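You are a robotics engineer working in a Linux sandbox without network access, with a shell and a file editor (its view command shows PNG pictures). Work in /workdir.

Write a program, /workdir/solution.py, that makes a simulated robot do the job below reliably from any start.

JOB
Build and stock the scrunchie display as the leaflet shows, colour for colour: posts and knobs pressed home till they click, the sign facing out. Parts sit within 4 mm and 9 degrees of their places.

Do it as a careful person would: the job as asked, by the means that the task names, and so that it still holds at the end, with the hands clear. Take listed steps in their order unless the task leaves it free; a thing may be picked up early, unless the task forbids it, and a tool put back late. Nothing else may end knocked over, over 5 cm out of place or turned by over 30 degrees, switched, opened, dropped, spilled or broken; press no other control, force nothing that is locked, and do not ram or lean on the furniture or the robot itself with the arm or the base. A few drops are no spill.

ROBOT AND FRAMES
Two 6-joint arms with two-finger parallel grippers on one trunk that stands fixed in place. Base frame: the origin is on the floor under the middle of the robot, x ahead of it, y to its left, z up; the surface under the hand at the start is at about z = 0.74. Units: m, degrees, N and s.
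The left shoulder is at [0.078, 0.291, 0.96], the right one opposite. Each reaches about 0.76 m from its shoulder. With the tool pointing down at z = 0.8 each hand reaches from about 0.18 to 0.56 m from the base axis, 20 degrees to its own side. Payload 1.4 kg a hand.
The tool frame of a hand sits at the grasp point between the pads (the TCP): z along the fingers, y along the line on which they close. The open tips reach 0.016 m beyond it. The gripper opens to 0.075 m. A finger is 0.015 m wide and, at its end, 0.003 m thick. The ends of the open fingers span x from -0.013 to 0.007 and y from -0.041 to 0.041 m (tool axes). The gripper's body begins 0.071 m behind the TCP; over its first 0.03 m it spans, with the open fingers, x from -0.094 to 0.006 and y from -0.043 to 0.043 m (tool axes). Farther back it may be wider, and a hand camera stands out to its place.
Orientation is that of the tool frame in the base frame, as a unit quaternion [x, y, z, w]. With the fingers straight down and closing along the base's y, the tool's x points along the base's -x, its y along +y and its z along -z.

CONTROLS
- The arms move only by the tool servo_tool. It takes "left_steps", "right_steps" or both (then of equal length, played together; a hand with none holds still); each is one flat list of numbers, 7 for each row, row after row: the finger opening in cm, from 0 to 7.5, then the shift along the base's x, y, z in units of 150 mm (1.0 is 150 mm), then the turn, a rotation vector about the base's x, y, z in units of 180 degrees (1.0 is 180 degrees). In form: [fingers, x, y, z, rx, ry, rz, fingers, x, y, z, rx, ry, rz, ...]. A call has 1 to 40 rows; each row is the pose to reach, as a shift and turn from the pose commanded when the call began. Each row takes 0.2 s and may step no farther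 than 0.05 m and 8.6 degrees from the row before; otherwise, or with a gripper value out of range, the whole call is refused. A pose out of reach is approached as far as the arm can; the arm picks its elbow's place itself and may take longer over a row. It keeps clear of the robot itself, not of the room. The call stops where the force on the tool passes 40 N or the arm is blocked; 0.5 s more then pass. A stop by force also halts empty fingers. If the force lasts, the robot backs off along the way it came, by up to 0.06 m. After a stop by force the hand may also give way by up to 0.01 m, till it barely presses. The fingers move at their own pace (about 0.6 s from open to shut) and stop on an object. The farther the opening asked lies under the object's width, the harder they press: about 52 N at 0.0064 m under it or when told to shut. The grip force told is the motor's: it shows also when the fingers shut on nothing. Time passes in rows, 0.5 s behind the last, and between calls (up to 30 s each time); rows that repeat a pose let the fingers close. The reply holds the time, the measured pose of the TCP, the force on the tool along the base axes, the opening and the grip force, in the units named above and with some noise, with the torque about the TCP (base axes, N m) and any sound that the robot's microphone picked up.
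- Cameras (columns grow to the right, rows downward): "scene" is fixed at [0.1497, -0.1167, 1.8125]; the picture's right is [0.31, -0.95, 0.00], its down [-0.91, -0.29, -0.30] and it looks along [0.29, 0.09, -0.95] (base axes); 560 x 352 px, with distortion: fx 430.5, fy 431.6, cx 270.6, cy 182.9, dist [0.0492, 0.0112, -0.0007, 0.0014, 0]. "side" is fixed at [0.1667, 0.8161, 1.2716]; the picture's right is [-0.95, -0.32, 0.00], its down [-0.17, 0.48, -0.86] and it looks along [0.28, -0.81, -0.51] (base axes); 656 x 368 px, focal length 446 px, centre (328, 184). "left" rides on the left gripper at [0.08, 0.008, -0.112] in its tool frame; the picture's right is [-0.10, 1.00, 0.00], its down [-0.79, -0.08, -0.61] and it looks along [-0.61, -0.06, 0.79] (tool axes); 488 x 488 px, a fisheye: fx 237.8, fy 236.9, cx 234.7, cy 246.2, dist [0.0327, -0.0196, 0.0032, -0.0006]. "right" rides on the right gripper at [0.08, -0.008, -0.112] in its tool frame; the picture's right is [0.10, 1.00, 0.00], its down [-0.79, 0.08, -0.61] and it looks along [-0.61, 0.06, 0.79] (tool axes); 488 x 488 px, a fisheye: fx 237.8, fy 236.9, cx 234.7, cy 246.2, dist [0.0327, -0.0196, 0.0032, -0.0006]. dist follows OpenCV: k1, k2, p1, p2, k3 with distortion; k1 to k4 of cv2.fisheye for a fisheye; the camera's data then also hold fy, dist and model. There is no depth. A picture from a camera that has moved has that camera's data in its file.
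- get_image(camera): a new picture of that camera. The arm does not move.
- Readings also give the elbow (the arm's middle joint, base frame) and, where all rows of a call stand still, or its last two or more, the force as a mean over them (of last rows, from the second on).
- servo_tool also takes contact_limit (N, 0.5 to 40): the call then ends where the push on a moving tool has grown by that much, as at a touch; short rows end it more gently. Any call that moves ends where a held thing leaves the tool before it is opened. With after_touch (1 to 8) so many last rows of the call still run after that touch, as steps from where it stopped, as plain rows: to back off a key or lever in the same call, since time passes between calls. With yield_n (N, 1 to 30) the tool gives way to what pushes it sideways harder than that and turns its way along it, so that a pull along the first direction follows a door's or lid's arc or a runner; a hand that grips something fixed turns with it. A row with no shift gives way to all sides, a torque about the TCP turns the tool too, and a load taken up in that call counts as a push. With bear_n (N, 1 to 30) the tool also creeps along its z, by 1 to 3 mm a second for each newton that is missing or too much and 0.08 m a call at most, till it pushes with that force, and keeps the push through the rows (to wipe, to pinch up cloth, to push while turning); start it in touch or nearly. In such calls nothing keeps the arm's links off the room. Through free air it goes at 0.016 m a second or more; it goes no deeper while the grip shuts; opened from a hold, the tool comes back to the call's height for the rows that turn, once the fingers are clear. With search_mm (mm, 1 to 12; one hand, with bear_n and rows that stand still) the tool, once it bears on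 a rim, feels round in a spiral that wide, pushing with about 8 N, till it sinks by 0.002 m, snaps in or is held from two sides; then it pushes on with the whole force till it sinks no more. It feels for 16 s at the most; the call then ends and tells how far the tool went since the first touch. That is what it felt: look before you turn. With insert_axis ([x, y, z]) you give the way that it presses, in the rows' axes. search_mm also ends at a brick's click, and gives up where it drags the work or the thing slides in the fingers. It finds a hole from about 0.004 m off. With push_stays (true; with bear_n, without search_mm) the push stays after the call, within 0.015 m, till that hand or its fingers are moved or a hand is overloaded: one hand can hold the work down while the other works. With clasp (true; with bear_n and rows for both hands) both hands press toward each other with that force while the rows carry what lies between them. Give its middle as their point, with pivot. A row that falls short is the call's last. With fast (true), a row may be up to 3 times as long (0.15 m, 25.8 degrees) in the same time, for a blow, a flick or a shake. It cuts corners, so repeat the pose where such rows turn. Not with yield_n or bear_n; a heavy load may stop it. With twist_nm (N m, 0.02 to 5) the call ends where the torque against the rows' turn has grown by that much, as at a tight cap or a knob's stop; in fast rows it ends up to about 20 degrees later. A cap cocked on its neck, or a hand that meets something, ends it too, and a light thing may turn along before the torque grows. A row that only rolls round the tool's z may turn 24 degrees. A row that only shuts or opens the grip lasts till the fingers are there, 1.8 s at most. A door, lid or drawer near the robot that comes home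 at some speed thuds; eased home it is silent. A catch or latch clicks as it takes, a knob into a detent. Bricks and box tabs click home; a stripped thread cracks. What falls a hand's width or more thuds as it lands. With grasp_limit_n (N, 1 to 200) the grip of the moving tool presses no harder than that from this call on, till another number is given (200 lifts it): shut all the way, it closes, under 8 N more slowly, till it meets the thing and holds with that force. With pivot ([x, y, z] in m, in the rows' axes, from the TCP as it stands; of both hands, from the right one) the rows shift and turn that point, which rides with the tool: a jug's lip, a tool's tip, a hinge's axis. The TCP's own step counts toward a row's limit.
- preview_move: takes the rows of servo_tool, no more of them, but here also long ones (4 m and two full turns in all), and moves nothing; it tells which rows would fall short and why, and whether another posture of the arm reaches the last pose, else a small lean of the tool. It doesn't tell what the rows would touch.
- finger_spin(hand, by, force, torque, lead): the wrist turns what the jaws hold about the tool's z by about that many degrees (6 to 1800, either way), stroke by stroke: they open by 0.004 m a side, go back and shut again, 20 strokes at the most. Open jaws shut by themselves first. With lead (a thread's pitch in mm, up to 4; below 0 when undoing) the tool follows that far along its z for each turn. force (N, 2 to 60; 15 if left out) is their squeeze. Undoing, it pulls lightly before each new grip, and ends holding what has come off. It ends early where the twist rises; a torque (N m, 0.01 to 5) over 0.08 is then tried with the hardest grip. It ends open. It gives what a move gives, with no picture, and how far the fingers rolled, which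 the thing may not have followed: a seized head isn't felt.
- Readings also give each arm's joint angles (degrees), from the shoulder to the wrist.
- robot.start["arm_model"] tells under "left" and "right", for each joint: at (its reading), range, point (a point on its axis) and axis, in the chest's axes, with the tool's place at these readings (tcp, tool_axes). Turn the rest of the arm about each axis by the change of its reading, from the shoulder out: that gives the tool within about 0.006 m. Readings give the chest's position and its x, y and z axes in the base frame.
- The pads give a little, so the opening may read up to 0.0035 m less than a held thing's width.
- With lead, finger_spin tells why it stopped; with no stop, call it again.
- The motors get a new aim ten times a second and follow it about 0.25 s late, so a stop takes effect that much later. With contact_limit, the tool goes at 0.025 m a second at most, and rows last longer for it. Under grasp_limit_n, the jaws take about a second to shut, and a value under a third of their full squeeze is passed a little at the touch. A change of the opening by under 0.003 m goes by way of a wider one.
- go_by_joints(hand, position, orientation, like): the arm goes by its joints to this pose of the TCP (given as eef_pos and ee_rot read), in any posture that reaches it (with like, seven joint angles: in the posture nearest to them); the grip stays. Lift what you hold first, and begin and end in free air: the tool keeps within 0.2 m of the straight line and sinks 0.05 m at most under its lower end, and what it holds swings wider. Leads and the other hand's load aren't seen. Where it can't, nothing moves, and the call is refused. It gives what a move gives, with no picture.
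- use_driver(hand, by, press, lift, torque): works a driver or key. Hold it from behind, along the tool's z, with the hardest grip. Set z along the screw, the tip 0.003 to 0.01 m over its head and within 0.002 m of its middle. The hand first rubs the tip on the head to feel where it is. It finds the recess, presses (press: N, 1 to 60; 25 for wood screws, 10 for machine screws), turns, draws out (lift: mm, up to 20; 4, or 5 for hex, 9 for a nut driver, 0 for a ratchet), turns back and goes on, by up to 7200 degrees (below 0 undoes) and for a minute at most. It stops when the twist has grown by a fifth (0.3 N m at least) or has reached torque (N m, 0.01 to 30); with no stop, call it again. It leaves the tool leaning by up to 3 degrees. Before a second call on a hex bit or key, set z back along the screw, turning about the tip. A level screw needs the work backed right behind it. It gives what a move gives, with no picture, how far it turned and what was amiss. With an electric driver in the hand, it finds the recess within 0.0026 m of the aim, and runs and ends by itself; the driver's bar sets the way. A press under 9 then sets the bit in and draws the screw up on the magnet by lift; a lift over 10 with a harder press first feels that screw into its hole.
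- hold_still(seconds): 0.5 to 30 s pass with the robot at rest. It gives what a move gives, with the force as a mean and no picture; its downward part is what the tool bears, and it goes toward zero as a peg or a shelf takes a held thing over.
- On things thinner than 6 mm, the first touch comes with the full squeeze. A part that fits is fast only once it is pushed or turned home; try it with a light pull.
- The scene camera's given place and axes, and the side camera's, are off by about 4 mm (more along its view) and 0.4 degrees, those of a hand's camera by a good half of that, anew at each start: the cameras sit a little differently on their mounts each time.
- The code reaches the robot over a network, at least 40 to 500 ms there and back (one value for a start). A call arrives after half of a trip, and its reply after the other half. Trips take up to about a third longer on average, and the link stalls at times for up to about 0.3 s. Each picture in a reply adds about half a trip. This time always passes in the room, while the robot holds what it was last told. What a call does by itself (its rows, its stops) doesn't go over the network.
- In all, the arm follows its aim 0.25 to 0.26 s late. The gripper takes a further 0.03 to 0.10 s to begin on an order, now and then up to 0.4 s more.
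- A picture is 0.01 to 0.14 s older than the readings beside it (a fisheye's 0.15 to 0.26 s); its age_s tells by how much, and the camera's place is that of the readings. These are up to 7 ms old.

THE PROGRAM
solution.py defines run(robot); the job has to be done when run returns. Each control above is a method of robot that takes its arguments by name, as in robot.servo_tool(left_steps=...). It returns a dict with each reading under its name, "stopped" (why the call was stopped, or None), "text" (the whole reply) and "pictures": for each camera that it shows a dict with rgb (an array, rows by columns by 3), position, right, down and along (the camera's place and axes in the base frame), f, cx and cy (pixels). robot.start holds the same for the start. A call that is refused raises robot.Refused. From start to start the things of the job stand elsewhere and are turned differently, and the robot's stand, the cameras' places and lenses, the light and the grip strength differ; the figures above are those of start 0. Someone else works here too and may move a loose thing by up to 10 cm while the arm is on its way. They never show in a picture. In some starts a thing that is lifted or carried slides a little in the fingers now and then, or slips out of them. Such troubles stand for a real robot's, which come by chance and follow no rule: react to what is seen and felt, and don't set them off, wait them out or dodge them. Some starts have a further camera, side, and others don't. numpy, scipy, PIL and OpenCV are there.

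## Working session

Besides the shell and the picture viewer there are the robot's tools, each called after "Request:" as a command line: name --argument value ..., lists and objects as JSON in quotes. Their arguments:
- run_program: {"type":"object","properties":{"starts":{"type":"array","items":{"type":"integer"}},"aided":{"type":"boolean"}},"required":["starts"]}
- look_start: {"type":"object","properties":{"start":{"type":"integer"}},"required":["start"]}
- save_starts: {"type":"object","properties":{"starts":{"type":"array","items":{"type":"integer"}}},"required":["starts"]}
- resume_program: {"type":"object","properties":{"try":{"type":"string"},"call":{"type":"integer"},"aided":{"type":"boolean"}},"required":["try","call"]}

Start 0 reads:
time: 0.0
left_eef_pos: [0.2958, 0.1552, 0.9795]
left_ee_rot: [0.001, 1.0, 0.003, 0.0]
left_ft_force: [0.0, 0.3, 0.3]
left_torque: [0.01, -0.02, 0.0]
left_width: 0.075
left_finger_force: 0.1
left_joint angles: [27.5, 9.5, 0.0, 94.4, 76.2, 90.3, 27.4]
left_elbow: [0.1161, 0.271, 1.22]
right_eef_pos: [0.308, -0.1355, 0.9818]
right_ee_rot: [0.0, 1.0, 0.002, 0.005]
right_ft_force: [-0.2, -0.9, 0.7]
right_torque: [0.01, 0.01, -0.03]
right_width: 0.075
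right_finger_force: 0.1
right_joint angles: [29.5, 13.2, 0.0, 89.3, 76.8, 90.1, 29.4]
right_elbow: [0.1302, -0.261, 1.2169]
chest position: [0.0001, -0.0, 0.9598]
chest axes: [[1.0, -0.0002, 0.0], [0.0002, 1.0, 0.0], [0.0, 0.0, 1.0]]
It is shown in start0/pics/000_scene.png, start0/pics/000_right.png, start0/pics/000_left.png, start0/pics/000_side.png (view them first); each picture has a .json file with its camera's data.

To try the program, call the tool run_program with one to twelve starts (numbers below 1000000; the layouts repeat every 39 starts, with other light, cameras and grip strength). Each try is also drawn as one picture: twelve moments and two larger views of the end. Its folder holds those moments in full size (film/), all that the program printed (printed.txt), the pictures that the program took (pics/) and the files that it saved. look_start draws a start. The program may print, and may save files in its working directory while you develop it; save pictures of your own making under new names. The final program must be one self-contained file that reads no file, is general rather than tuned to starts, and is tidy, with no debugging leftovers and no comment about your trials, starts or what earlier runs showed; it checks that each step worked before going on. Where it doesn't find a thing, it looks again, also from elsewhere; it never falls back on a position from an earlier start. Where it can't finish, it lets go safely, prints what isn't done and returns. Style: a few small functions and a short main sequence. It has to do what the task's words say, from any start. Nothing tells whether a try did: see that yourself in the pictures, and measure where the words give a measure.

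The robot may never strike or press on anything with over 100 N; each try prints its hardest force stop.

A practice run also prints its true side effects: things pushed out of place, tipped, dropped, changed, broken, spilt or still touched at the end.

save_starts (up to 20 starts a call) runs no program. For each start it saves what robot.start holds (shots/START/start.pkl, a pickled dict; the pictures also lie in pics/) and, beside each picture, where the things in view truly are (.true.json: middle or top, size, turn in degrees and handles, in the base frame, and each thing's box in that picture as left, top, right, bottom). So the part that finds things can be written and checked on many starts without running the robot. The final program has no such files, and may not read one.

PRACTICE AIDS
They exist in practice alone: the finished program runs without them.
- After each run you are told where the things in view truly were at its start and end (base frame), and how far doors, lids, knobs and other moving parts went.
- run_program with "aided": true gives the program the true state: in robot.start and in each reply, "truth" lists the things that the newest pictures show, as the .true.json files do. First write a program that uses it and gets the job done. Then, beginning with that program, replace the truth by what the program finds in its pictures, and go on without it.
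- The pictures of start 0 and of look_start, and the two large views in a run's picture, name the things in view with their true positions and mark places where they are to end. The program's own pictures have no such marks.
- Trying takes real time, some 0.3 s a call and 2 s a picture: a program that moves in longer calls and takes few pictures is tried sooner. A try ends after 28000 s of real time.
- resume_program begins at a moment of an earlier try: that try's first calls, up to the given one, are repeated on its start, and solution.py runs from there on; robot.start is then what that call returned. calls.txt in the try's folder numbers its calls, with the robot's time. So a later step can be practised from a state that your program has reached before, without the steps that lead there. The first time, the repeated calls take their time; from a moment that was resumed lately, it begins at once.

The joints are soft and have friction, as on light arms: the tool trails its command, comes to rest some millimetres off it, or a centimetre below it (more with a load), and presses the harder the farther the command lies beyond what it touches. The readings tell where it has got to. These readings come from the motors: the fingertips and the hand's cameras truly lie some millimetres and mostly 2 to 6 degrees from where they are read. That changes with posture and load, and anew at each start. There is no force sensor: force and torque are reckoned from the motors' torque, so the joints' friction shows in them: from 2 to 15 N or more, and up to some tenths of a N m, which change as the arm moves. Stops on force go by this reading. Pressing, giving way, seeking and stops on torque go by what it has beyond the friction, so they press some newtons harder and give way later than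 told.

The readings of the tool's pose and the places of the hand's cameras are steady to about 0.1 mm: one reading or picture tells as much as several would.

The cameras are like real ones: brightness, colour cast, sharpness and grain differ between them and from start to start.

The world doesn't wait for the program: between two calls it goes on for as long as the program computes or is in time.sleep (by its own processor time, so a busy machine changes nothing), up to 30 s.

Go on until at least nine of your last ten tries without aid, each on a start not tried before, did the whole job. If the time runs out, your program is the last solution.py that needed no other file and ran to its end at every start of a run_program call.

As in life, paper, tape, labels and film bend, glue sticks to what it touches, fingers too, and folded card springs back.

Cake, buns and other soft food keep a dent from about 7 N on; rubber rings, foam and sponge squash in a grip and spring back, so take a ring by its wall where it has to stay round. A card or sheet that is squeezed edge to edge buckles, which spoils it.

```bash
cd /workdir; ls -laR . | head -50; cat start0/pics/*.json | head -200; nproc; free -g; python3 --version
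```

```text
.:
total 16
drwxr-xr-x  4 agent agent 4096 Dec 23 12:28 .
drwxr-xr-x 22 root  root  4096 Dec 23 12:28 ..
drwxr-xr-x  2 agent agent 4096 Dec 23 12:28 pics
drwxr-xr-x  3 agent agent 4096 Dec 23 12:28 start0

./pics:
total 8
drwxr-xr-x 2 agent agent 4096 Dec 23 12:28 .
drwxr-xr-x 4 agent agent 4096 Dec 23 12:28 ..

./start0:
total 12
drwxr-xr-x 3 agent agent 4096 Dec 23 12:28 .
drwxr-xr-x 4 agent agent 4096 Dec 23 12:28 ..
drwxr-xr-x 2 agent agent 4096 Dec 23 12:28 pics

./start0/pics:
total 1436
drwxr-xr-x 2 agent agent   4096 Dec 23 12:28 .
drwxr-xr-x 3 agent agent   4096 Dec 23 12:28 ..
-rw-r--r-- 1 agent agent    275 Jan  1  1970 000_left.json
-rw-r--r-- 1 agent agent 342186 Jan  1  1970 000_left.png
-rw-r--r-- 1 agent agent    275 Jan  1  1970 000_right.json
-rw-r--r-- 1 agent agent 316594 Jan  1  1970 000_right.png
-rw-r--r-- 1 agent agent    275 Jan  1  1970 000_scene.json
-rw-r--r-- 1 agent agent 327170 Jan  1  1970 000_scene.png
-rw-r--r-- 1 agent agent    197 Jan  1  1970 000_side.json
-rw-r--r-- 1 agent agent 450658 Jan  1  1970 000_side.png
{"position": [0.2165, 0.1621, 1.0918], "right": [0.0995, 0.995, 0.0039], "down": [0.7872, -0.0811, 0.6115], "along": [0.6088, -0.0577, -0.7913], "f": 237.8, "cx": 234.7, "cy": 246.2, "fy": 236.9, "dist": [0.0327, -0.0196, 0.0032, -0.0006], "model": "fisheye", "age_s": 0.237}{"position": [0.2266, -0.1423, 1.0927], "right": [-0.0978, 0.9952, 0.0012], "down": [0.7805, 0.0759, 0.6206], "along": [0.6175, 0.0617, -0.7841], "f": 237.8, "cx": 234.7, "cy": 246.2, "fy": 236.9, "dist": [0.0327, -0.0196, 0.0032, -0.0006], "model": "fisheye", "age_s": 0.16}{"position": [0.1497, -0.1167, 1.8125], "right": [0.3095, -0.9509, 0.0], "down": [-0.9062, -0.295, -0.3029], "along": [0.2881, 0.0938, -0.953], "f": 430.5, "cx": 270.6, "cy":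 182.9, "fy": 431.6, "dist": [0.0492, 0.0112, -0.0007, 0.0014, 0], "model": "radial", "age_s": 0.019}{"position": [0.1667, 0.8161, 1.2716], "right": [-0.9458, -0.3247, 0.0], "down": [-0.1658, 0.483, -0.8598], "along": [0.2791, -0.8132, -0.5107], "f": 445.9, "cx": 328.0, "cy": 184.0, "age_s": 0.04}2
               total        used        free      shared  buff/cache   available
Mem:               3           0           3           0           0           3
Swap:              0           0           0
Python 3.13.15
```

View /workdir/start0/pics/000_scene.png

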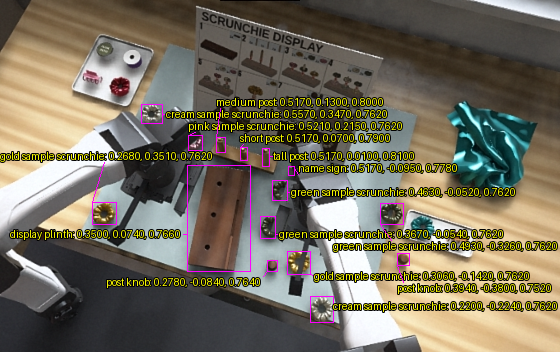

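View /workdir/start0/pics/000_right.png

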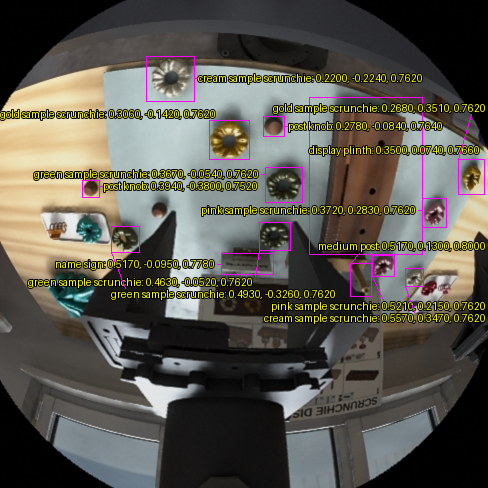

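View /workdir/start0/pics/000_left.png

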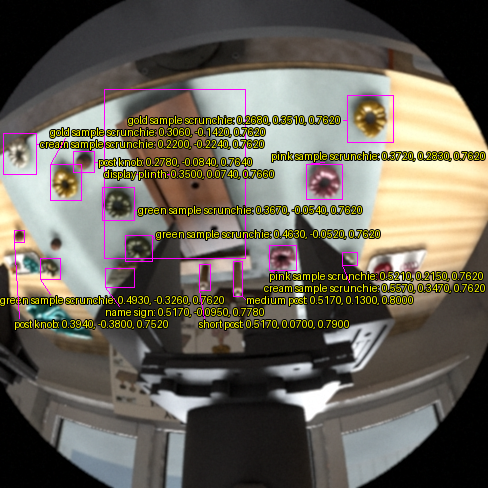

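View /workdir/start0/pics/000_side.png

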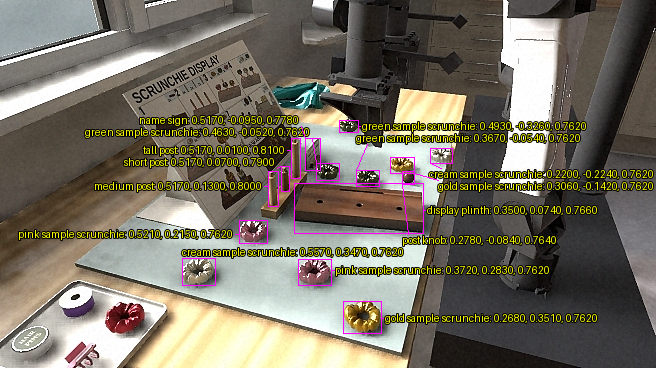

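Request:
save_starts --starts '[0,1,2,3,4,5,6,7,8,9,10,11,12,13,14,15,16,17,18,19]'

```text
shots/0: start.pkl, pics/000_scene.true.json, pics/000_right.true.json, pics/000_left.true.json, pics/000_side.true.json
shots/1: start.pkl, pics/000_scene.true.json, pics/000_right.true.json, pics/000_left.true.json, pics/000_side.true.json
shots/2: start.pkl, pics/000_scene.true.json, pics/000_right.true.json, pics/000_left.true.json, pics/000_side.true.json
shots/3: start.pkl, pics/000_scene.true.json, pics/000_right.true.json, pics/000_left.true.json, pics/000_side.true.json
shots/4: start.pkl, pics/000_scene.true.json, pics/000_right.true.json, pics/000_left.true.json, pics/000_side.true.json
shots/5: start.pkl, pics/000_scene.true.json, pics/000_right.true.json, pics/000_left.true.json, pics/000_side.true.json
shots/6: start.pkl, pics/000_scene.true.json, pics/000_right.true.json, pics/000_left.true.json, pics/000_side.true.json
shots/7: start.pkl, pics/000_scene.true.json, pics/000_right.true.json, pics/000_left.true.json, pics/000_side.true.json
shots/8: start.pkl, pics/000_scene.true.json, pics/000_right.true.json, pics/000_left.true.json, pics/000_side.true.json
shots/9: start.pkl, pics/000_scene.true.json, pics/000_right.true.json, pics/000_left.true.json, pics/000_side.true.json
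shots/10: start.pkl, pics/000_scene.true.json, pics/000_right.true.json, pics/000_left.true.json, pics/000_side.true.json
shots/11: start.pkl, pics/000_scene.true.json, pics/000_right.true.json, pics/000_left.true.json, pics/000_side.true.json
shots/12: start.pkl, pics/000_scene.true.json, pics/000_right.true.json, pics/000_left.true.json, pics/000_side.true.json
shots/13: start.pkl, pics/000_scene.true.json, pics/000_right.true.json, pics/000_left.true.json, pics/000_side.true.json
shots/14: start.pkl, pics/000_scene.true.json, pics/000_right.true.json, pics/000_left.true.json, pics/000_side.true.json
shots/15: start.pkl, pics/000_scene.true.json, pics/000_right.true.json, pics/000_left.true.json, pics/000_side.true.json
shots/16: start.pkl, pics/000_scene.true.json, pics/000_right.true.json, pics/000_left.true.json, pics/000_side.true.json
shots/17: start.pkl, pics/000_scene.true.json, pics/000_right.true.json, pics/000_left.true.json, pics/000_side.true.json
shots/18: start.pkl, pics/000_scene.true.json, pics/000_right.true.json, pics/000_left.true.json, pics/000_side.true.json
shots/19: start.pkl, pics/000_scene.true.json, pics/000_right.true.json, pics/000_left.true.json, pics/000_side.true.json
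```

```bash
cd /workdir; ls -la shots/0 shots/0/pics; cat shots/0/pics/000_scene.true.json; echo; python3 -c "
import pickle
d=pickle.load(open('shots/0/start.pkl','rb'))
for k,v in d.items():
    if k=='pictures':
        for c,p in v.items(): print(c,{a:(b if a!='rgb' else b.shape) for a,b in p.items()})
    else: print(k,v)
"; pip list 2>/dev/null
```

```text
shots/0:
total 2700
drwxr-xr-x  3 agent agent    4096 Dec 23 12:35 .
drwxr-xr-x 22 agent agent    4096 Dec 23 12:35 ..
drwxr-xr-x  2 agent agent    4096 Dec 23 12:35 pics
-rw-r--r--  1 agent agent 2749769 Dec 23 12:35 start.pkl

shots/0/pics:
total 1384
drwxr-xr-x 2 agent agent   4096 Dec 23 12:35 .
drwxr-xr-x 3 agent agent   4096 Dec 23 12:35 ..
-rw-r--r-- 1 agent agent    275 Jan  1  1970 000_left.json
-rw-r--r-- 1 agent agent 320772 Jan  1  1970 000_left.png
-rw-r--r-- 1 agent agent   2824 Jan  1  1970 000_left.true.json
-rw-r--r-- 1 agent agent    275 Jan  1  1970 000_right.json
-rw-r--r-- 1 agent agent 293756 Jan  1  1970 000_right.png
-rw-r--r-- 1 agent agent   2804 Jan  1  1970 000_right.true.json
-rw-r--r-- 1 agent agent    275 Jan  1  1970 000_scene.json
-rw-r--r-- 1 agent agent 309551 Jan  1  1970 000_scene.png
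-rw-r--r-- 1 agent agent   2836 Jan  1  1970 000_scene.true.json
-rw-r--r-- 1 agent agent    197 Jan  1  1970 000_side.json
-rw-r--r-- 1 agent agent 444111 Jan  1  1970 000_side.png
-rw-r--r-- 1 agent agent   2837 Jan  1  1970 000_side.true.json
{"time_s": 0.0, "things": [{"name": "display plinth", "centre": [0.35, 0.074, 0.766], "size": [0.25, 0.11, 0.028], "yaw": 10.0, "tilt": 0, "foot_top_z": [0.752, 0.78], "box": [187, 165, 250, 271]}, {"name": "pink sample scrunchie", "centre": [0.372, 0.283, 0.762], "size": [0.055, 0.052, 0.02], "yaw": 12.0, "tilt": 0, "foot_top_z": [0.752, 0.771]}, {"name": "green sample scrunchie", "centre": [0.367, -0.054, 0.762], "size": [0.055, 0.052, 0.02], "yaw": -12.0, "tilt": 0, "foot_top_z": [0.752, 0.771], "box": [260, 216, 275, 238]}, {"name": "green sample scrunchie", "centre": [0.463, -0.052, 0.762], "size": [0.055, 0.052, 0.02], "yaw": -49.0, "tilt": 0, "foot_top_z": [0.752, 0.771], "box": [272, 180, 287, 200]}, {"name": "cream sample scrunchie", "centre": [0.22, -0.224, 0.762], "size": [0.055, 0.052, 0.02], "yaw": -116.0, "tilt": 0, "foot_top_z": [0.752, 0.771], "box": [310, 296, 333, 322]}, {"name": "pink sample scrunchie", "centre": [0.521, 0.215, 0.762], "size": [0.055, 0.052, 0.02], "yaw": -53.0, "tilt": 0, "foot_top_z": [0.752, 0.771], "box": [188, 135, 202, 150]}, {"name": "gold sample scrunchie", "centre": [0.306, -0.142, 0.762], "size": [0.055, 0.052, 0.02], "yaw": -176.0, "tilt": 0, "foot_top_z": [0.752, 0.771], "box": [287, 251, 310, 274]}, {"name": "gold sample scrunchie", "centre": [0.268, 0.351, 0.762], "size": [0.055, 0.052, 0.02], "yaw": 8.0, "tilt": 0, "foot_top_z": [0.752, 0.771], "box": [92, 202, 116, 224]}, {"name": "green sample scrunchie", "centre": [0.493, -0.326, 0.762], "size": [0.055, 0.052, 0.02], "yaw": -55.0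, "tilt": 0, "foot_top_z": [0.752, 0.771], "box": [380, 203, 403, 224]}, {"name": "cream sample scrunchie", "centre": [0.557, 0.347, 0.762], "size": [0.055, 0.052, 0.02], "yaw": -44.0, "tilt": 0, "foot_top_z": [0.752, 0.771], "box": [141, 104, 162, 123]}, {"name": "name sign", "centre": [0.517, -0.095, 0.778], "size": [0.09, 0.005, 0.045], "yaw": -90.0, "tilt": 0, "foot_top_z": [0.756, 0.801], "box": [288, 166, 294, 175]}, {"name": "short post", "centre": [0.517, 0.07, 0.79], "size": [0.016, 0.016, 0.072], "yaw": -90.0, "tilt": 0, "foot_top_z": [0.754, 0.826], "box": [240, 147, 247, 160]}, {"name": "post knob", "centre": [0.394, -0.38, 0.752], "size": [0.027, 0.027, 0.024], "yaw": -9.0, "tilt": 0, "foot_top_z": [0.74, 0.763], "box": [397, 253, 409, 265]}, {"name": "tall post", "centre": [0.517, 0.01, 0.81], "size": [0.016, 0.016, 0.111], "yaw": -90.0, "tilt": 0, "foot_top_z": [0.754, 0.865], "box": [262, 148, 269, 166]}, {"name": "post knob", "centre": [0.278, -0.084, 0.764], "size": [0.027, 0.027, 0.024], "yaw": -160.0, "tilt": 0, "foot_top_z": [0.752, 0.775], "box": [267, 260, 277, 271]}, {"name": "medium post", "centre": [0.517, 0.13, 0.8], "size": [0.016, 0.016, 0.092], "yaw": -90.0, "tilt": 0, "foot_top_z": [0.754, 0.846], "box": [216, 137, 225, 152]}]}
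stopped None
text time: 0.0
left_eef_pos: [0.2958, 0.1552, 0.9795]
left_ee_rot: [0.001, 1.0, 0.003, 0.0]
left_ft_force: [0.0, 0.3, 0.3]
left_torque: [0.01, -0.02, 0.0]
left_width: 0.075
left_finger_force: 0.1
left_joint angles: [27.5, 9.5, 0.0, 94.4, 76.2, 90.3, 27.4]
left_elbow: [0.1161, 0.271, 1.22]
right_eef_pos: [0.308, -0.1355, 0.9818]
right_ee_rot: [0.0, 1.0, 0.002, 0.005]
right_ft_force: [-0.2, -0.9, 0.7]
right_torque: [0.01, 0.01, -0.03]
right_width: 0.075
right_finger_force: 0.1
right_joint angles: [29.5, 13.2, 0.0, 89.3, 76.8, 90.1, 29.4]
right_elbow: [0.1302, -0.261, 1.2169]
chest position: [0.0001, -0.0, 0.9598]
chest axes: [[1.0, -0.0002, 0.0], [0.0002, 1.0, 0.0], [0.0, 0.0, 1.0]]
time 0.0
left_eef_pos [0.2958, 0.1552, 0.9795]
left_ee_rot [0.001, 1.0, 0.003, 0.0]
left_ft_force [0.0, 0.3, 0.3]
left_torque [0.01, -0.02, 0.0]
left_width 0.075
left_finger_force 0.1
left_joint angles [27.5, 9.5, 0.0, 94.4, 76.2, 90.3, 27.4]
left_elbow [0.1161, 0.271, 1.22]
right_eef_pos [0.308, -0.1355, 0.9818]
right_ee_rot [0.0, 1.0, 0.002, 0.005]
right_ft_force [-0.2, -0.9, 0.7]
right_torque [0.01, 0.01, -0.03]
right_width 0.075
right_finger_force 0.1
right_joint angles [29.5, 13.2, 0.0, 89.3, 76.8, 90.1, 29.4]
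right_elbow [0.1302, -0.261, 1.2169]
chest position [0.0001, -0.0, 0.9598]
chest axes [[1.0, -0.0002, 0.0], [0.0002, 1.0, 0.0], [0.0, 0.0, 1.0]]
scene {'position': array([ 0.1497, -0.1167,  1.8125]), 'right': array([ 0.3095, -0.9509,  0.    ]), 'down': array([-0.9062, -0.295 , -0.3029]), 'along': array([ 0.2881,  0.0938, -0.953 ]), 'f': 430.5, 'cx': 270.6, 'cy': 182.9, 'fy': 431.6, 'dist': array([ 0.0492,  0.0112, -0.0007,  0.0014,  0.    ]), 'model': 'radial', 'age_s': 0.019, 'rgb': (352, 560, 3)}
right {'position': array([ 0.2266, -0.1423,  1.0927]), 'right': array([-0.0978,  0.9952,  0.0012]), 'down': array([0.7805, 0.0759, 0.6206]), 'along': array([ 0.6175,  0.0617, -0.7841]), 'f': 237.8, 'cx': 234.7, 'cy': 246.2, 'fy': 236.9, 'dist': array([ 0.0327, -0.0196,  0.0032, -0.0006]), 'model': 'fisheye', 'age_s': 0.16, 'rgb': (488, 488, 3)}
left {'position': array([0.2165, 0.1621, 1.0918]), 'right': array([0.0995, 0.995 , 0.0039]), 'down': array([ 0.7872, -0.0811,  0.6115]), 'along': array([ 0.6088, -0.0577, -0.7913]), 'f': 237.8, 'cx': 234.7, 'cy': 246.2, 'fy': 236.9, 'dist': array([ 0.0327, -0.0196,  0.0032, -0.0006]), 'model': 'fisheye', 'age_s': 0.237, 'rgb': (488, 488, 3)}
side {'position': array([0.1667, 0.8161, 1.2716]), 'right': array([-0.9458, -0.3247,  0.    ]), 'down': array([-0.1658,  0.483 , -0.8598]), 'along': array([ 0.2791, -0.8132, -0.5107]), 'f': 445.9, 'cx': 328.0, 'cy': 184.0, 'age_s': 0.04, 'rgb': (368, 656, 3)}
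arm_model {'left': {'at': [27.5, 9.47, 0.0, 94.44, 76.22, 90.28, 27.38], 'range': [[-148.0, 173.0], [-88.0, 118.0], [0.0, 0.0], [2.0, 175.0], [-88.0, 88.0], [2.0, 178.0], [-118.0, 118.0]], 'point': [[0.06, 0.3, -0.0409], [0.0777, 0.2907, 0.0], [0.0777, 0.2907, 0.0], [0.1162, 0.2707, 0.2604], [0.34, 0.1542, 0.2598], [0.3749, 0.1361, 0.1857], [0.3398, 0.1545, 0.1505]], 'axis': [[0.0, 0.0, -1.0], [0.4618, 0.887, 0.0], [0.0, 0.0, 0.0], [0.4618, 0.887, 0.0], [0.4618, 0.887, 0.0], [0.887, -0.4618, -0.0022], [-0.0003, -0.0053, 1.0]], 'slides': [False, False, False, False, False, False, False], 'tcp': [0.2959, 0.1553, 0.0195], 'tool_axes': [[-1.0, 0.0022, -0.0003], [0.0022, 1.0, 0.0053], [0.0003, 0.0053, -1.0]]}, 'right': {'at': [29.47, 13.18, 0.0, 89.32, 76.83, 90.13, 29.45], 'range': [[-148.0, 173.0], [-88.0, 118.0], [0.0, 0.0], [2.0, 175.0], [-88.0, 88.0], [2.0, 178.0], [-118.0, 118.0]], 'point': [[0.06, -0.3, -0.0409], [0.0774, -0.2901, 0.0], [0.0774, -0.2901, 0.0], [0.1298, -0.2605, 0.257], [0.3494, -0.1365, 0.2626], [0.3845, -0.1166, 0.1891], [0.3505, -0.1359, 0.1533]], 'axis': [[0.0, 0.0, 1.0], [-0.4919, 0.8706, 0.0], [0.0, 0.0, 0.0], [-0.4919, 0.8706, 0.0], [-0.4919, 0.8706, 0.0], [-0.8706, -0.4919, -0.0117], [0.0113, 0.0039, -0.9999]], 'slides': [False, False, False, False, False, False, False], 'tcp': [0.308, -0.1354, 0.0218], 'tool_axes': [[-0.9999, -0.0003, -0.0113], [-0.0004, 1.0, 0.0038], [0.0113, 0.0039, -0.9999]]}}
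```

Request:
save_starts --starts '[20,21,22,23,24,25,26,27,28,29,30,31,32,33,34,35,36,37,38,39]'

```text
shots/20: start.pkl, pics/000_scene.true.json, pics/000_right.true.json, pics/000_left.true.json, pics/000_side.true.json
shots/21: start.pkl, pics/000_scene.true.json, pics/000_right.true.json, pics/000_left.true.json, pics/000_side.true.json
shots/22: start.pkl, pics/000_scene.true.json, pics/000_right.true.json, pics/000_left.true.json, pics/000_side.true.json
shots/23: start.pkl, pics/000_scene.true.json, pics/000_right.true.json, pics/000_left.true.json, pics/000_side.true.json
shots/24: start.pkl, pics/000_scene.true.json, pics/000_right.true.json, pics/000_left.true.json, pics/000_side.true.json
shots/25: start.pkl, pics/000_scene.true.json, pics/000_right.true.json, pics/000_left.true.json, pics/000_side.true.json
shots/26: start.pkl, pics/000_scene.true.json, pics/000_right.true.json, pics/000_left.true.json, pics/000_side.true.json
shots/27: start.pkl, pics/000_scene.true.json, pics/000_right.true.json, pics/000_left.true.json, pics/000_side.true.json
shots/28: start.pkl, pics/000_scene.true.json, pics/000_right.true.json, pics/000_left.true.json, pics/000_side.true.json
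shots/29: start.pkl, pics/000_scene.true.json, pics/000_right.true.json, pics/000_left.true.json, pics/000_side.true.json
shots/30: start.pkl, pics/000_scene.true.json, pics/000_right.true.json, pics/000_left.true.json, pics/000_side.true.json
shots/31: start.pkl, pics/000_scene.true.json, pics/000_right.true.json, pics/000_left.true.json, pics/000_side.true.json
shots/32: start.pkl, pics/000_scene.true.json, pics/000_right.true.json, pics/000_left.true.json, pics/000_side.true.json
shots/33: start.pkl, pics/000_scene.true.json, pics/000_right.true.json, pics/000_left.true.json, pics/000_side.true.json
shots/34: start.pkl, pics/000_scene.true.json, pics/000_right.true.json, pics/000_left.true.json, pics/000_side.true.json
shots/35: start.pkl, pics/000_scene.true.json, pics/000_right.true.json, pics/000_left.true.json, pics/000_side.true.json
shots/36: start.pkl, pics/000_scene.true.json, pics/000_right.true.json, pics/000_left.true.json, pics/000_side.true.json
shots/37: start.pkl, pics/000_scene.true.json, pics/000_right.true.json, pics/000_left.true.json, pics/000_side.true.json
shots/38: start.pkl, pics/000_scene.true.json, pics/000_right.true.json, pics/000_left.true.json, pics/000_side.true.json
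shots/39: start.pkl, pics/000_scene.true.json, pics/000_right.true.json, pics/000_left.true.json, pics/000_side.true.json
```

```bash
cd /workdir; mkdir -p tmp; python3 -c "
import cv2,numpy as np
print(cv2.__version__)
im=cv2.imread('shots/0/pics/000_scene.png')
cv2.imwrite('tmp/a.png',cv2.resize(im,None,fx=3,fy=3,interpolation=cv2.INTER_CUBIC))
cv2.imwrite('tmp/b.png',cv2.resize(im[0:160,180:400],None,fx=7,fy=7,interpolation=cv2.INTER_CUBIC))
im=cv2.imread('shots/0/pics/000_side.png')
cv2.imwrite('tmp/c.png',cv2.resize(im,None,fx=2.5,fy=2.5,interpolation=cv2.INTER_CUBIC))
"
```

```text
4.12.0
```

View /workdir/tmp/a.png

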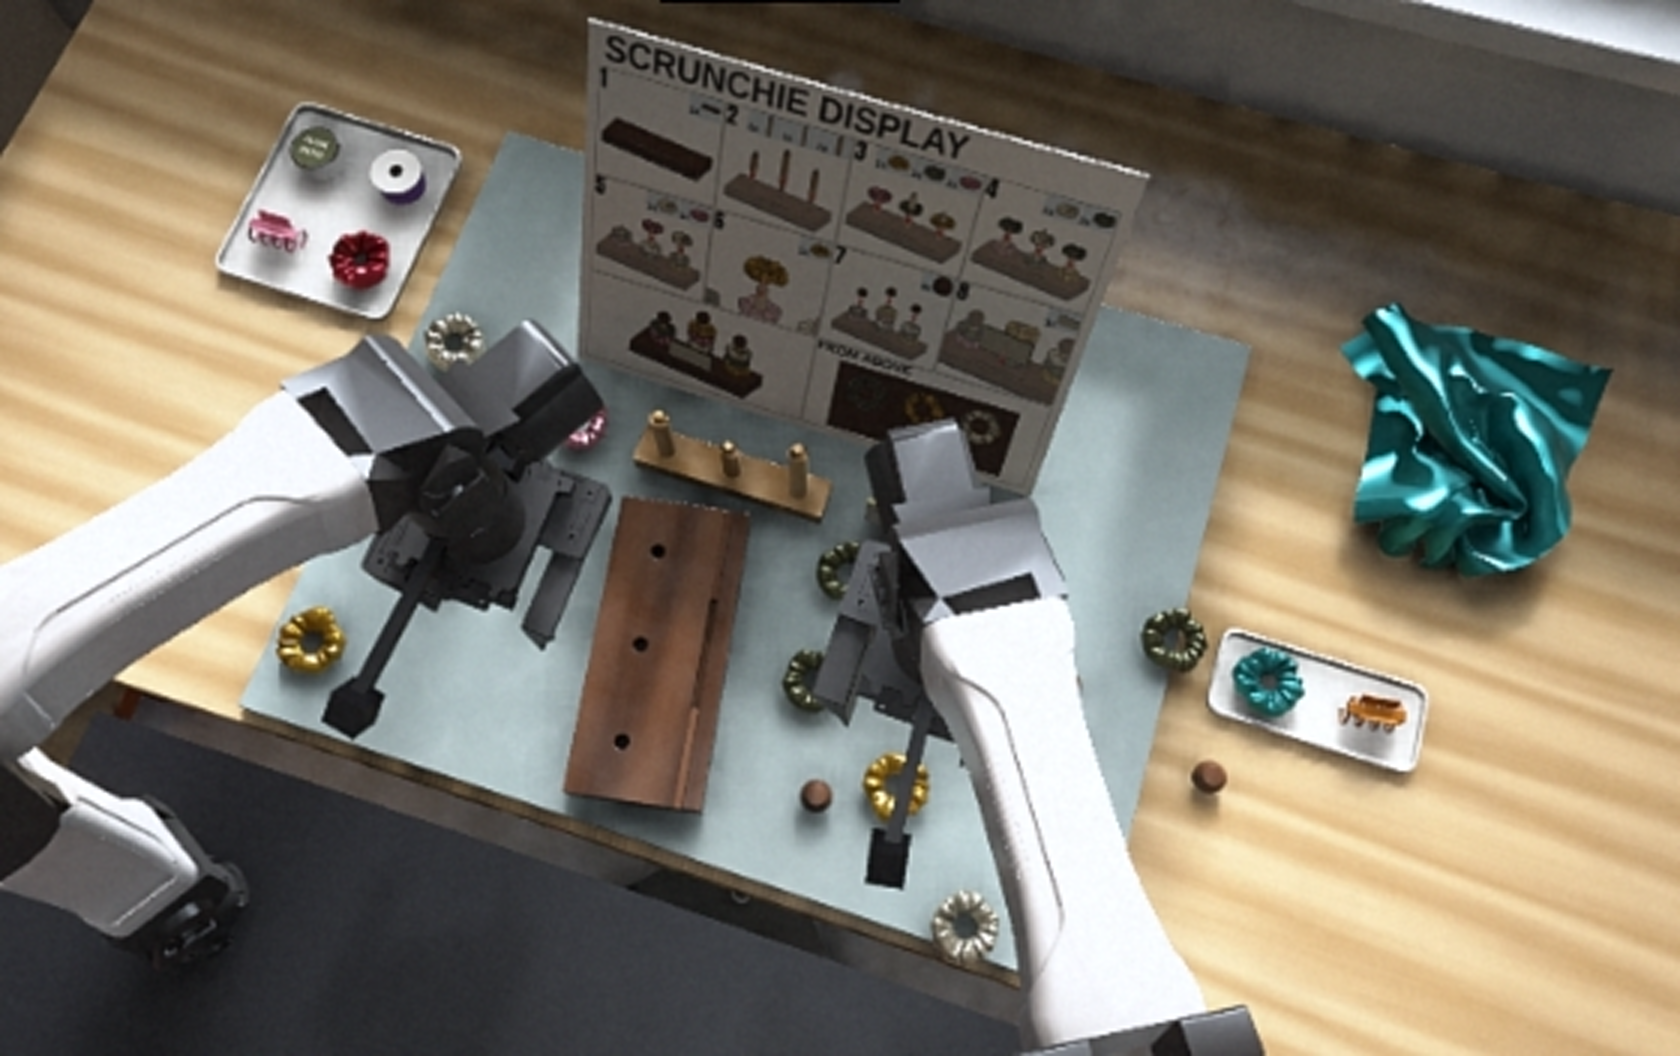

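View /workdir/tmp/b.png

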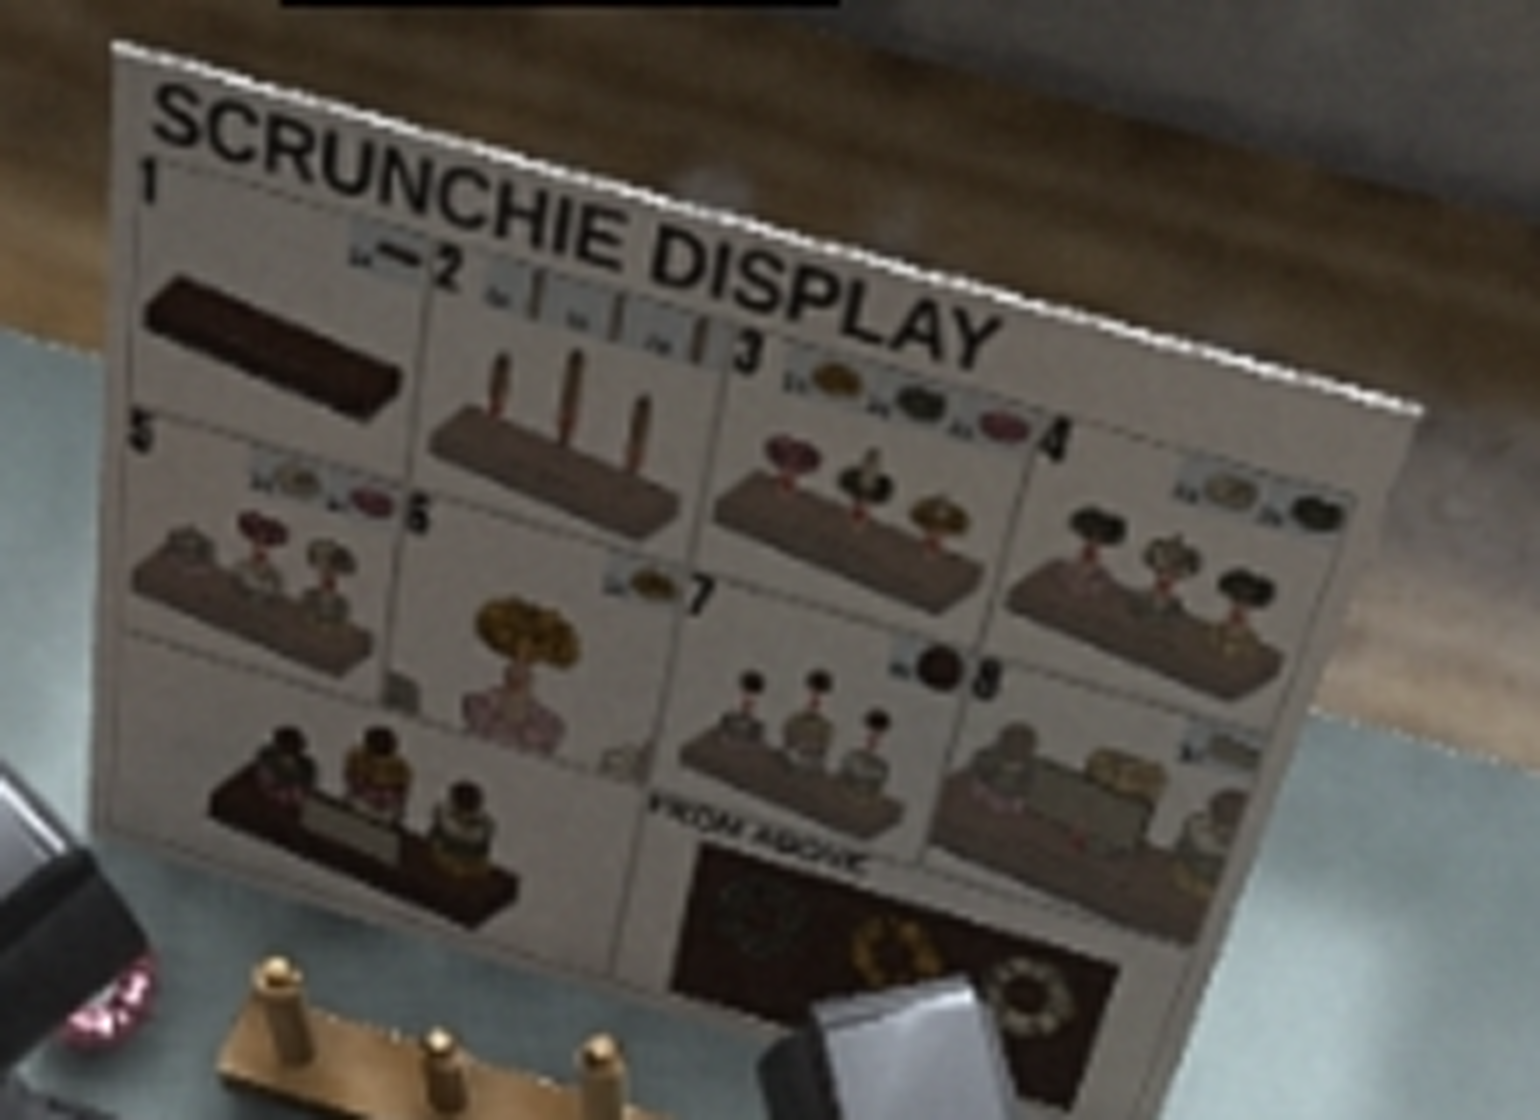

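View /workdir/tmp/c.png

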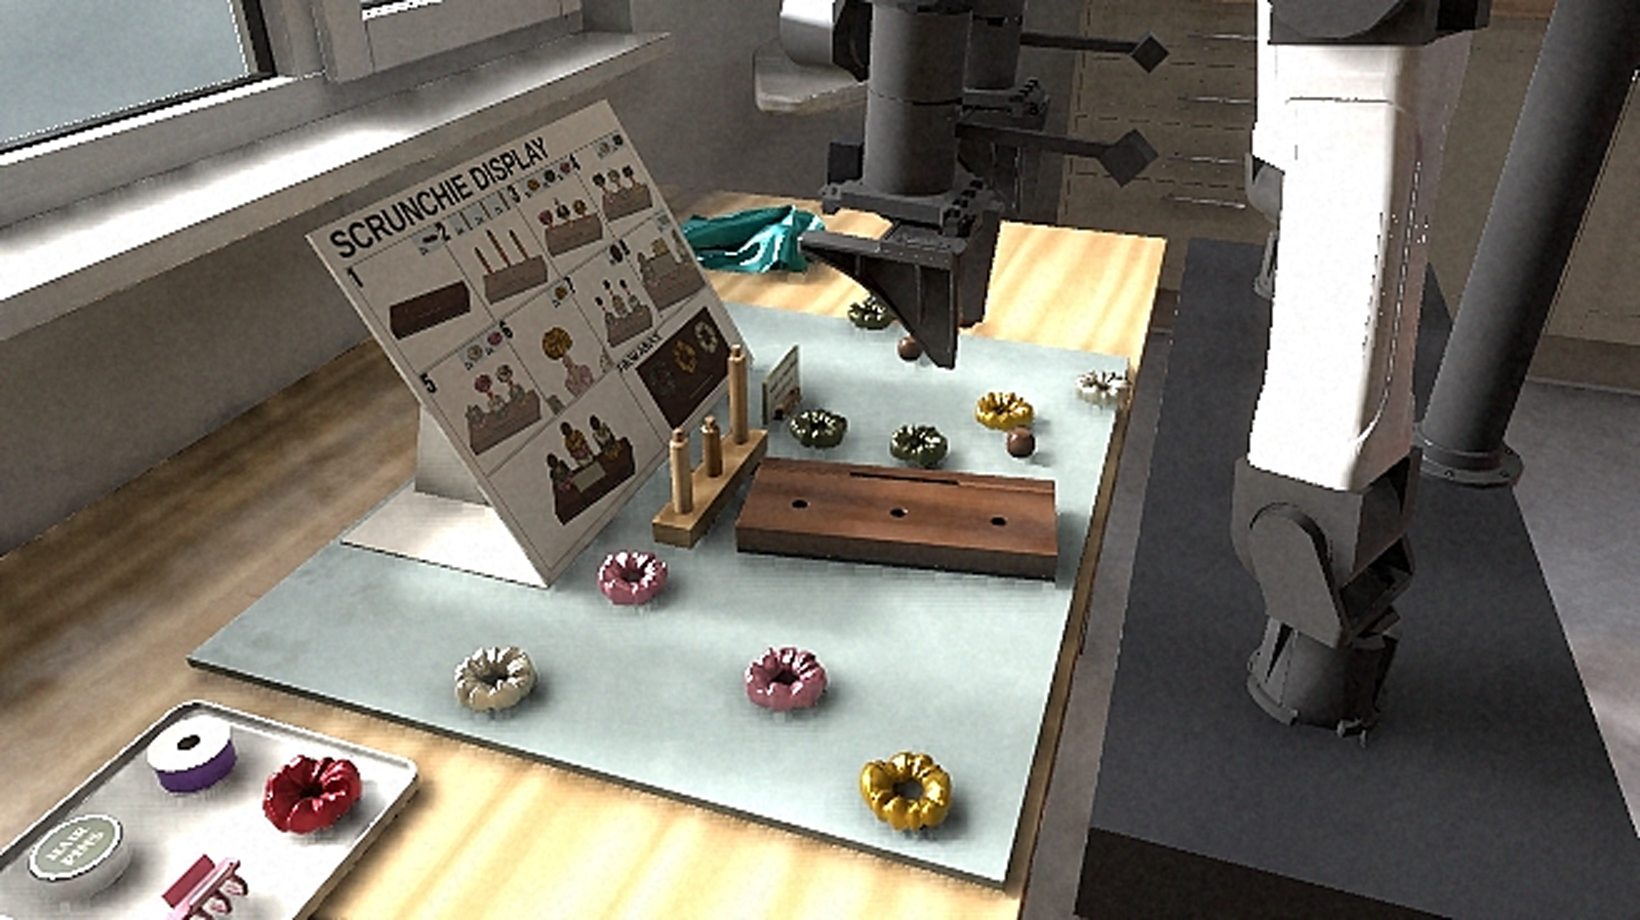

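```bash
cd /workdir; python3 -c "
import cv2,numpy as np
for k in range(4):
    ims=[cv2.imread(f'shots/{i}/pics/000_scene.png') for i in range(k*9+1,k*9+10)]
    for i,im in enumerate(ims): cv2.putText(im,str(k*9+1+i),(5,20),0,0.7,(0,0,255),2)
    cv2.imwrite(f'tmp/m{k}.png',np.vstack([np.hstack(ims[j*3:j*3+3]) for j in range(3)]))
"
python3 - <<'E'
import json,glob
for s in range(40):
    T={}
    for f in glob.glob(f'/workdir/shots/{s}/pics/*.true.json'):
        for t in json.load(open(f))['things']:
            T[(t['name'],tuple(t['centre']))]=t
    print('---',s, len(T))
    if s<6:
      for k in sorted(T): t=T[k]; print('  ',t['name'],t['centre'],t['size'],t['yaw'],t['tilt'],t['foot_top_z'])
E
```

```text
--- 0 16
   cream sample scrunchie [0.22, -0.224, 0.762] [0.055, 0.052, 0.02] -116.0 0 [0.752, 0.771]
   cream sample scrunchie [0.557, 0.347, 0.762] [0.055, 0.052, 0.02] -44.0 0 [0.752, 0.771]
   display plinth [0.35, 0.074, 0.766] [0.25, 0.11, 0.028] 10.0 0 [0.752, 0.78]
   gold sample scrunchie [0.268, 0.351, 0.762] [0.055, 0.052, 0.02] 8.0 0 [0.752, 0.771]
   gold sample scrunchie [0.306, -0.142, 0.762] [0.055, 0.052, 0.02] -176.0 0 [0.752, 0.771]
   green sample scrunchie [0.367, -0.054, 0.762] [0.055, 0.052, 0.02] -12.0 0 [0.752, 0.771]
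   green sample scrunchie [0.463, -0.052, 0.762] [0.055, 0.052, 0.02] -49.0 0 [0.752, 0.771]
   green sample scrunchie [0.493, -0.326, 0.762] [0.055, 0.052, 0.02] -55.0 0 [0.752, 0.771]
   medium post [0.517, 0.13, 0.8] [0.016, 0.016, 0.092] -90.0 0 [0.754, 0.846]
   name sign [0.517, -0.095, 0.778] [0.09, 0.005, 0.045] -90.0 0 [0.756, 0.801]
   pink sample scrunchie [0.372, 0.283, 0.762] [0.055, 0.052, 0.02] 12.0 0 [0.752, 0.771]
   pink sample scrunchie [0.521, 0.215, 0.762] [0.055, 0.052, 0.02] -53.0 0 [0.752, 0.771]
   post knob [0.278, -0.084, 0.764] [0.027, 0.027, 0.024] -160.0 0 [0.752, 0.775]
   post knob [0.394, -0.38, 0.752] [0.027, 0.027, 0.024] -9.0 0 [0.74, 0.763]
   short post [0.517, 0.07, 0.79] [0.016, 0.016, 0.072] -90.0 0 [0.754, 0.826]
   tall post [0.517, 0.01, 0.81] [0.016, 0.016, 0.111] -90.0 0 [0.754, 0.865]
--- 1 16
   cream sample scrunchie [0.336, -0.202, 0.762] [0.055, 0.052, 0.02] 178.0 0 [0.752, 0.771]
   cream sample scrunchie [0.336, 0.174, 0.762] [0.055, 0.052, 0.02] 60.0 0 [0.752, 0.771]
   display plinth [0.462, 0.103, 0.766] [0.25, 0.11, 0.028] -84.0 0 [0.752, 0.78]
   gold sample scrunchie [0.369, -0.109, 0.762] [0.055, 0.052, 0.02] -139.0 0 [0.752, 0.771]
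   gold sample scrunchie [0.57, 0.433, 0.762] [0.055, 0.052, 0.02] -54.0 0 [0.752, 0.771]
   green sample scrunchie [0.526, 0.332, 0.762] [0.055, 0.052, 0.02] 163.0 0 [0.752, 0.771]
   green sample scrunchie [0.571, -0.074, 0.762] [0.055, 0.052, 0.02] 83.0 0 [0.752, 0.771]
   green sample scrunchie [0.595, -0.217, 0.762] [0.055, 0.052, 0.02] 179.0 0 [0.752, 0.771]
   medium post [0.617, 0.23, 0.8] [0.016, 0.016, 0.092] -90.0 0 [0.754, 0.846]
   name sign [0.617, 0.005, 0.778] [0.09, 0.005, 0.045] -90.0 0 [0.756, 0.801]
   pink sample scrunchie [0.369, 0.461, 0.762] [0.055, 0.052, 0.02] -56.0 0 [0.752, 0.771]
   pink sample scrunchie [0.488, 0.537, 0.75] [0.055, 0.052, 0.02] 165.0 0 [0.74, 0.759]
   post knob [0.342, -0.023, 0.764] [0.027, 0.027, 0.024] 172.0 0 [0.752, 0.775]
   post knob [0.567, 0.077, 0.764] [0.027, 0.027, 0.024] 57.0 0 [0.752, 0.775]
   short post [0.617, 0.17, 0.79] [0.016, 0.016, 0.072] -90.0 0 [0.754, 0.826]
   tall post [0.617, 0.11, 0.81] [0.016, 0.016, 0.111] -90.0 0 [0.754, 0.865]
--- 2 16
   cream sample scrunchie [0.348, -0.339, 0.759] [0.055, 0.052, 0.02] -25.0 25 [0.734, 0.783]
   cream sample scrunchie [0.579, 0.221, 0.762] [0.055, 0.052, 0.02] -148.0 0 [0.752, 0.771]
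   display plinth [0.427, 0.06, 0.766] [0.25, 0.11, 0.028] 104.0 0 [0.752, 0.78]
   gold sample scrunchie [0.269, 0.402, 0.758] [0.055, 0.052, 0.02] 55.0 22 [0.735, 0.781]
   gold sample scrunchie [0.374, -0.161, 0.762] [0.055, 0.052, 0.02] 19.0 0 [0.752, 0.771]
   green sample scrunchie [0.269, 0.161, 0.762] [0.055, 0.052, 0.02] -99.0 0 [0.752, 0.771]
   green sample scrunchie [0.515, -0.22, 0.762] [0.055, 0.052, 0.02] 82.0 0 [0.752, 0.771]
   green sample scrunchie [0.591, -0.271, 0.762] [0.055, 0.052, 0.02] 100.0 0 [0.752, 0.771]
   medium post [0.567, 0.13, 0.8] [0.016, 0.016, 0.092] -90.0 0 [0.754, 0.846]
   name sign [0.567, -0.095, 0.778] [0.09, 0.005, 0.045] -90.0 0 [0.756, 0.801]
   pink sample scrunchie [0.408, 0.381, 0.762] [0.055, 0.052, 0.02] -21.0 0 [0.752, 0.771]
   pink sample scrunchie [0.529, 0.358, 0.762] [0.055, 0.052, 0.02] 166.0 0 [0.752, 0.771]
   post knob [0.293, -0.074, 0.764] [0.027, 0.027, 0.024] 115.0 0 [0.752, 0.775]
   post knob [0.446, -0.126, 0.764] [0.027, 0.027, 0.024] 1.0 0 [0.752, 0.775]
   short post [0.567, 0.07, 0.79] [0.016, 0.016, 0.072] -90.0 0 [0.754, 0.826]
   tall post [0.567, 0.01, 0.81] [0.016, 0.016, 0.111] -90.0 0 [0.754, 0.865]
--- 3 16
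   cream sample scrunchie [0.329, -0.289, 0.762] [0.055, 0.052, 0.02] 9.0 0 [0.752, 0.771]
   cream sample scrunchie [0.466, 0.385, 0.75] [0.055, 0.052, 0.02] 71.0 0 [0.74, 0.759]
   display plinth [0.438, -0.062, 0.766] [0.25, 0.11, 0.028] 102.0 0 [0.752, 0.78]
   gold sample scrunchie [0.355, -0.417, 0.75] [0.055, 0.052, 0.02] -92.0 0 [0.74, 0.759]
   gold sample scrunchie [0.573, 0.304, 0.762] [0.055, 0.052, 0.02] -149.0 0 [0.752, 0.771]
   green sample scrunchie [0.286, -0.055, 0.762] [0.055, 0.052, 0.02] 29.0 0 [0.752, 0.771]
   green sample scrunchie [0.311, 0.306, 0.762] [0.055, 0.052, 0.02] -138.0 0 [0.752, 0.771]
   green sample scrunchie [0.566, -0.378, 0.762] [0.055, 0.052, 0.02] 70.0 0 [0.752, 0.771]
   medium post [0.567, 0.08, 0.8] [0.016, 0.016, 0.092] -90.0 0 [0.754, 0.846]
   name sign [0.567, -0.145, 0.778] [0.09, 0.005, 0.045] -90.0 0 [0.756, 0.801]
   pink sample scrunchie [0.316, 0.165, 0.762] [0.055, 0.052, 0.02] 93.0 0 [0.752, 0.771]
   pink sample scrunchie [0.436, 0.265, 0.762] [0.055, 0.052, 0.02] -11.0 0 [0.752, 0.771]
   post knob [0.314, -0.202, 0.764] [0.027, 0.027, 0.024] 169.0 0 [0.752, 0.775]
   post knob [0.598, -0.224, 0.764] [0.027, 0.027, 0.024] 66.0 0 [0.752, 0.775]
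   short post [0.567, 0.02, 0.79] [0.016, 0.016, 0.072] -90.0 0 [0.754, 0.826]
   tall post [0.567, -0.04, 0.81] [0.016, 0.016, 0.111] -90.0 0 [0.754, 0.865]
--- 4 16
   cream sample scrunchie [0.284, 0.096, 0.762] [0.055, 0.052, 0.02] -112.0 0 [0.752, 0.771]
   cream sample scrunchie [0.615, -0.236, 0.762] [0.055, 0.052, 0.02] 44.0 0 [0.752, 0.771]
   display plinth [0.401, 0.073, 0.766] [0.25, 0.11, 0.028] -91.0 0 [0.752, 0.78]
   gold sample scrunchie [0.291, 0.239, 0.762] [0.055, 0.052, 0.02] 129.0 0 [0.752, 0.771]
   gold sample scrunchie [0.524, -0.13, 0.762] [0.055, 0.052, 0.02] 172.0 0 [0.752, 0.771]
   green sample scrunchie [0.275, -0.03, 0.762] [0.055, 0.052, 0.02] 101.0 0 [0.752, 0.771]
   green sample scrunchie [0.447, -0.334, 0.758] [0.055, 0.052, 0.02] -4.0 23 [0.738, 0.778]
   green sample scrunchie [0.585, 0.396, 0.762] [0.055, 0.052, 0.02] 52.0 0 [0.752, 0.772]
   medium post [0.568, 0.138, 0.8] [0.016, 0.016, 0.092] -90.0 0 [0.754, 0.846]
   name sign [0.57, -0.087, 0.778] [0.09, 0.005, 0.045] -90.0 0 [0.756, 0.801]
   pink sample scrunchie [0.357, 0.423, 0.753] [0.055, 0.052, 0.02] -177.0 8 [0.739, 0.767]
   pink sample scrunchie [0.466, 0.332, 0.762] [0.055, 0.052, 0.02] -65.0 0 [0.752, 0.771]
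   post knob [0.342, -0.375, 0.752] [0.027, 0.027, 0.024] 99.0 0 [0.74, 0.763]
   post knob [0.546, -0.217, 0.764] [0.027, 0.027, 0.024] 160.0 0 [0.752, 0.775]
   short post [0.569, 0.078, 0.79] [0.016, 0.016, 0.072] -90.0 0 [0.754, 0.826]
   tall post [0.569, 0.018, 0.81] [0.016, 0.016, 0.111] -90.0 0 [0.754, 0.865]
--- 5 16
   cream sample scrunchie [0.313, -0.356, 0.754] [0.055, 0.052, 0.02] 127.0 12 [0.737, 0.772]
   cream sample scrunchie [0.539, 0.211, 0.762] [0.055, 0.052, 0.02] 86.0 0 [0.752, 0.771]
   display plinth [0.372, 0.03, 0.766] [0.25, 0.11, 0.028] -90.0 0 [0.752, 0.78]
   gold sample scrunchie [0.226, -0.056, 0.762] [0.055, 0.052, 0.02] -43.0 0 [0.752, 0.771]
   gold sample scrunchie [0.416, 0.285, 0.762] [0.055, 0.052, 0.02] 28.0 0 [0.752, 0.771]
   green sample scrunchie [0.382, 0.408, 0.756] [0.055, 0.052, 0.02] 175.0 18 [0.738, 0.774]
   green sample scrunchie [0.391, -0.174, 0.762] [0.055, 0.052, 0.02] 36.0 0 [0.752, 0.771]
   green sample scrunchie [0.528, -0.302, 0.762] [0.055, 0.052, 0.02] 172.0 0 [0.752, 0.771]
   medium post [0.517, 0.13, 0.8] [0.016, 0.016, 0.092] -90.0 0 [0.754, 0.846]
   name sign [0.517, -0.095, 0.778] [0.09, 0.005, 0.045] -90.0 0 [0.756, 0.801]
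   pink sample scrunchie [0.285, 0.418, 0.75] [0.055, 0.052, 0.02] 139.0 0 [0.74, 0.759]
   pink sample scrunchie [0.501, 0.351, 0.762] [0.055, 0.052, 0.02] 0.0 0 [0.752, 0.771]
   post knob [0.231, 0.089, 0.764] [0.027, 0.027, 0.024] 167.0 0 [0.752, 0.775]
   post knob [0.304, -0.139, 0.764] [0.027, 0.027, 0.024] -84.0 0 [0.752, 0.775]
   short post [0.517, 0.07, 0.79] [0.016, 0.016, 0.072] -90.0 0 [0.754, 0.826]
   tall post [0.517, 0.01, 0.81] [0.016, 0.016, 0.111] -90.0 0 [0.754, 0.865]
--- 6 16
--- 7 16
--- 8 16
--- 9 16
--- 10 16
--- 11 16
--- 12 16
--- 13 16
--- 14 16
--- 15 16
--- 16 16
--- 17 16
--- 18 16
--- 19 16
--- 20 16
--- 21 16
--- 22 16
--- 23 16
--- 24 16
--- 25 16
--- 26 16
--- 27 16
--- 28 16
--- 29 16
--- 30 16
--- 31 16
--- 32 16
--- 33 16
--- 34 16
--- 35 16
--- 36 16
--- 37 16
--- 38 16
--- 39 16
```

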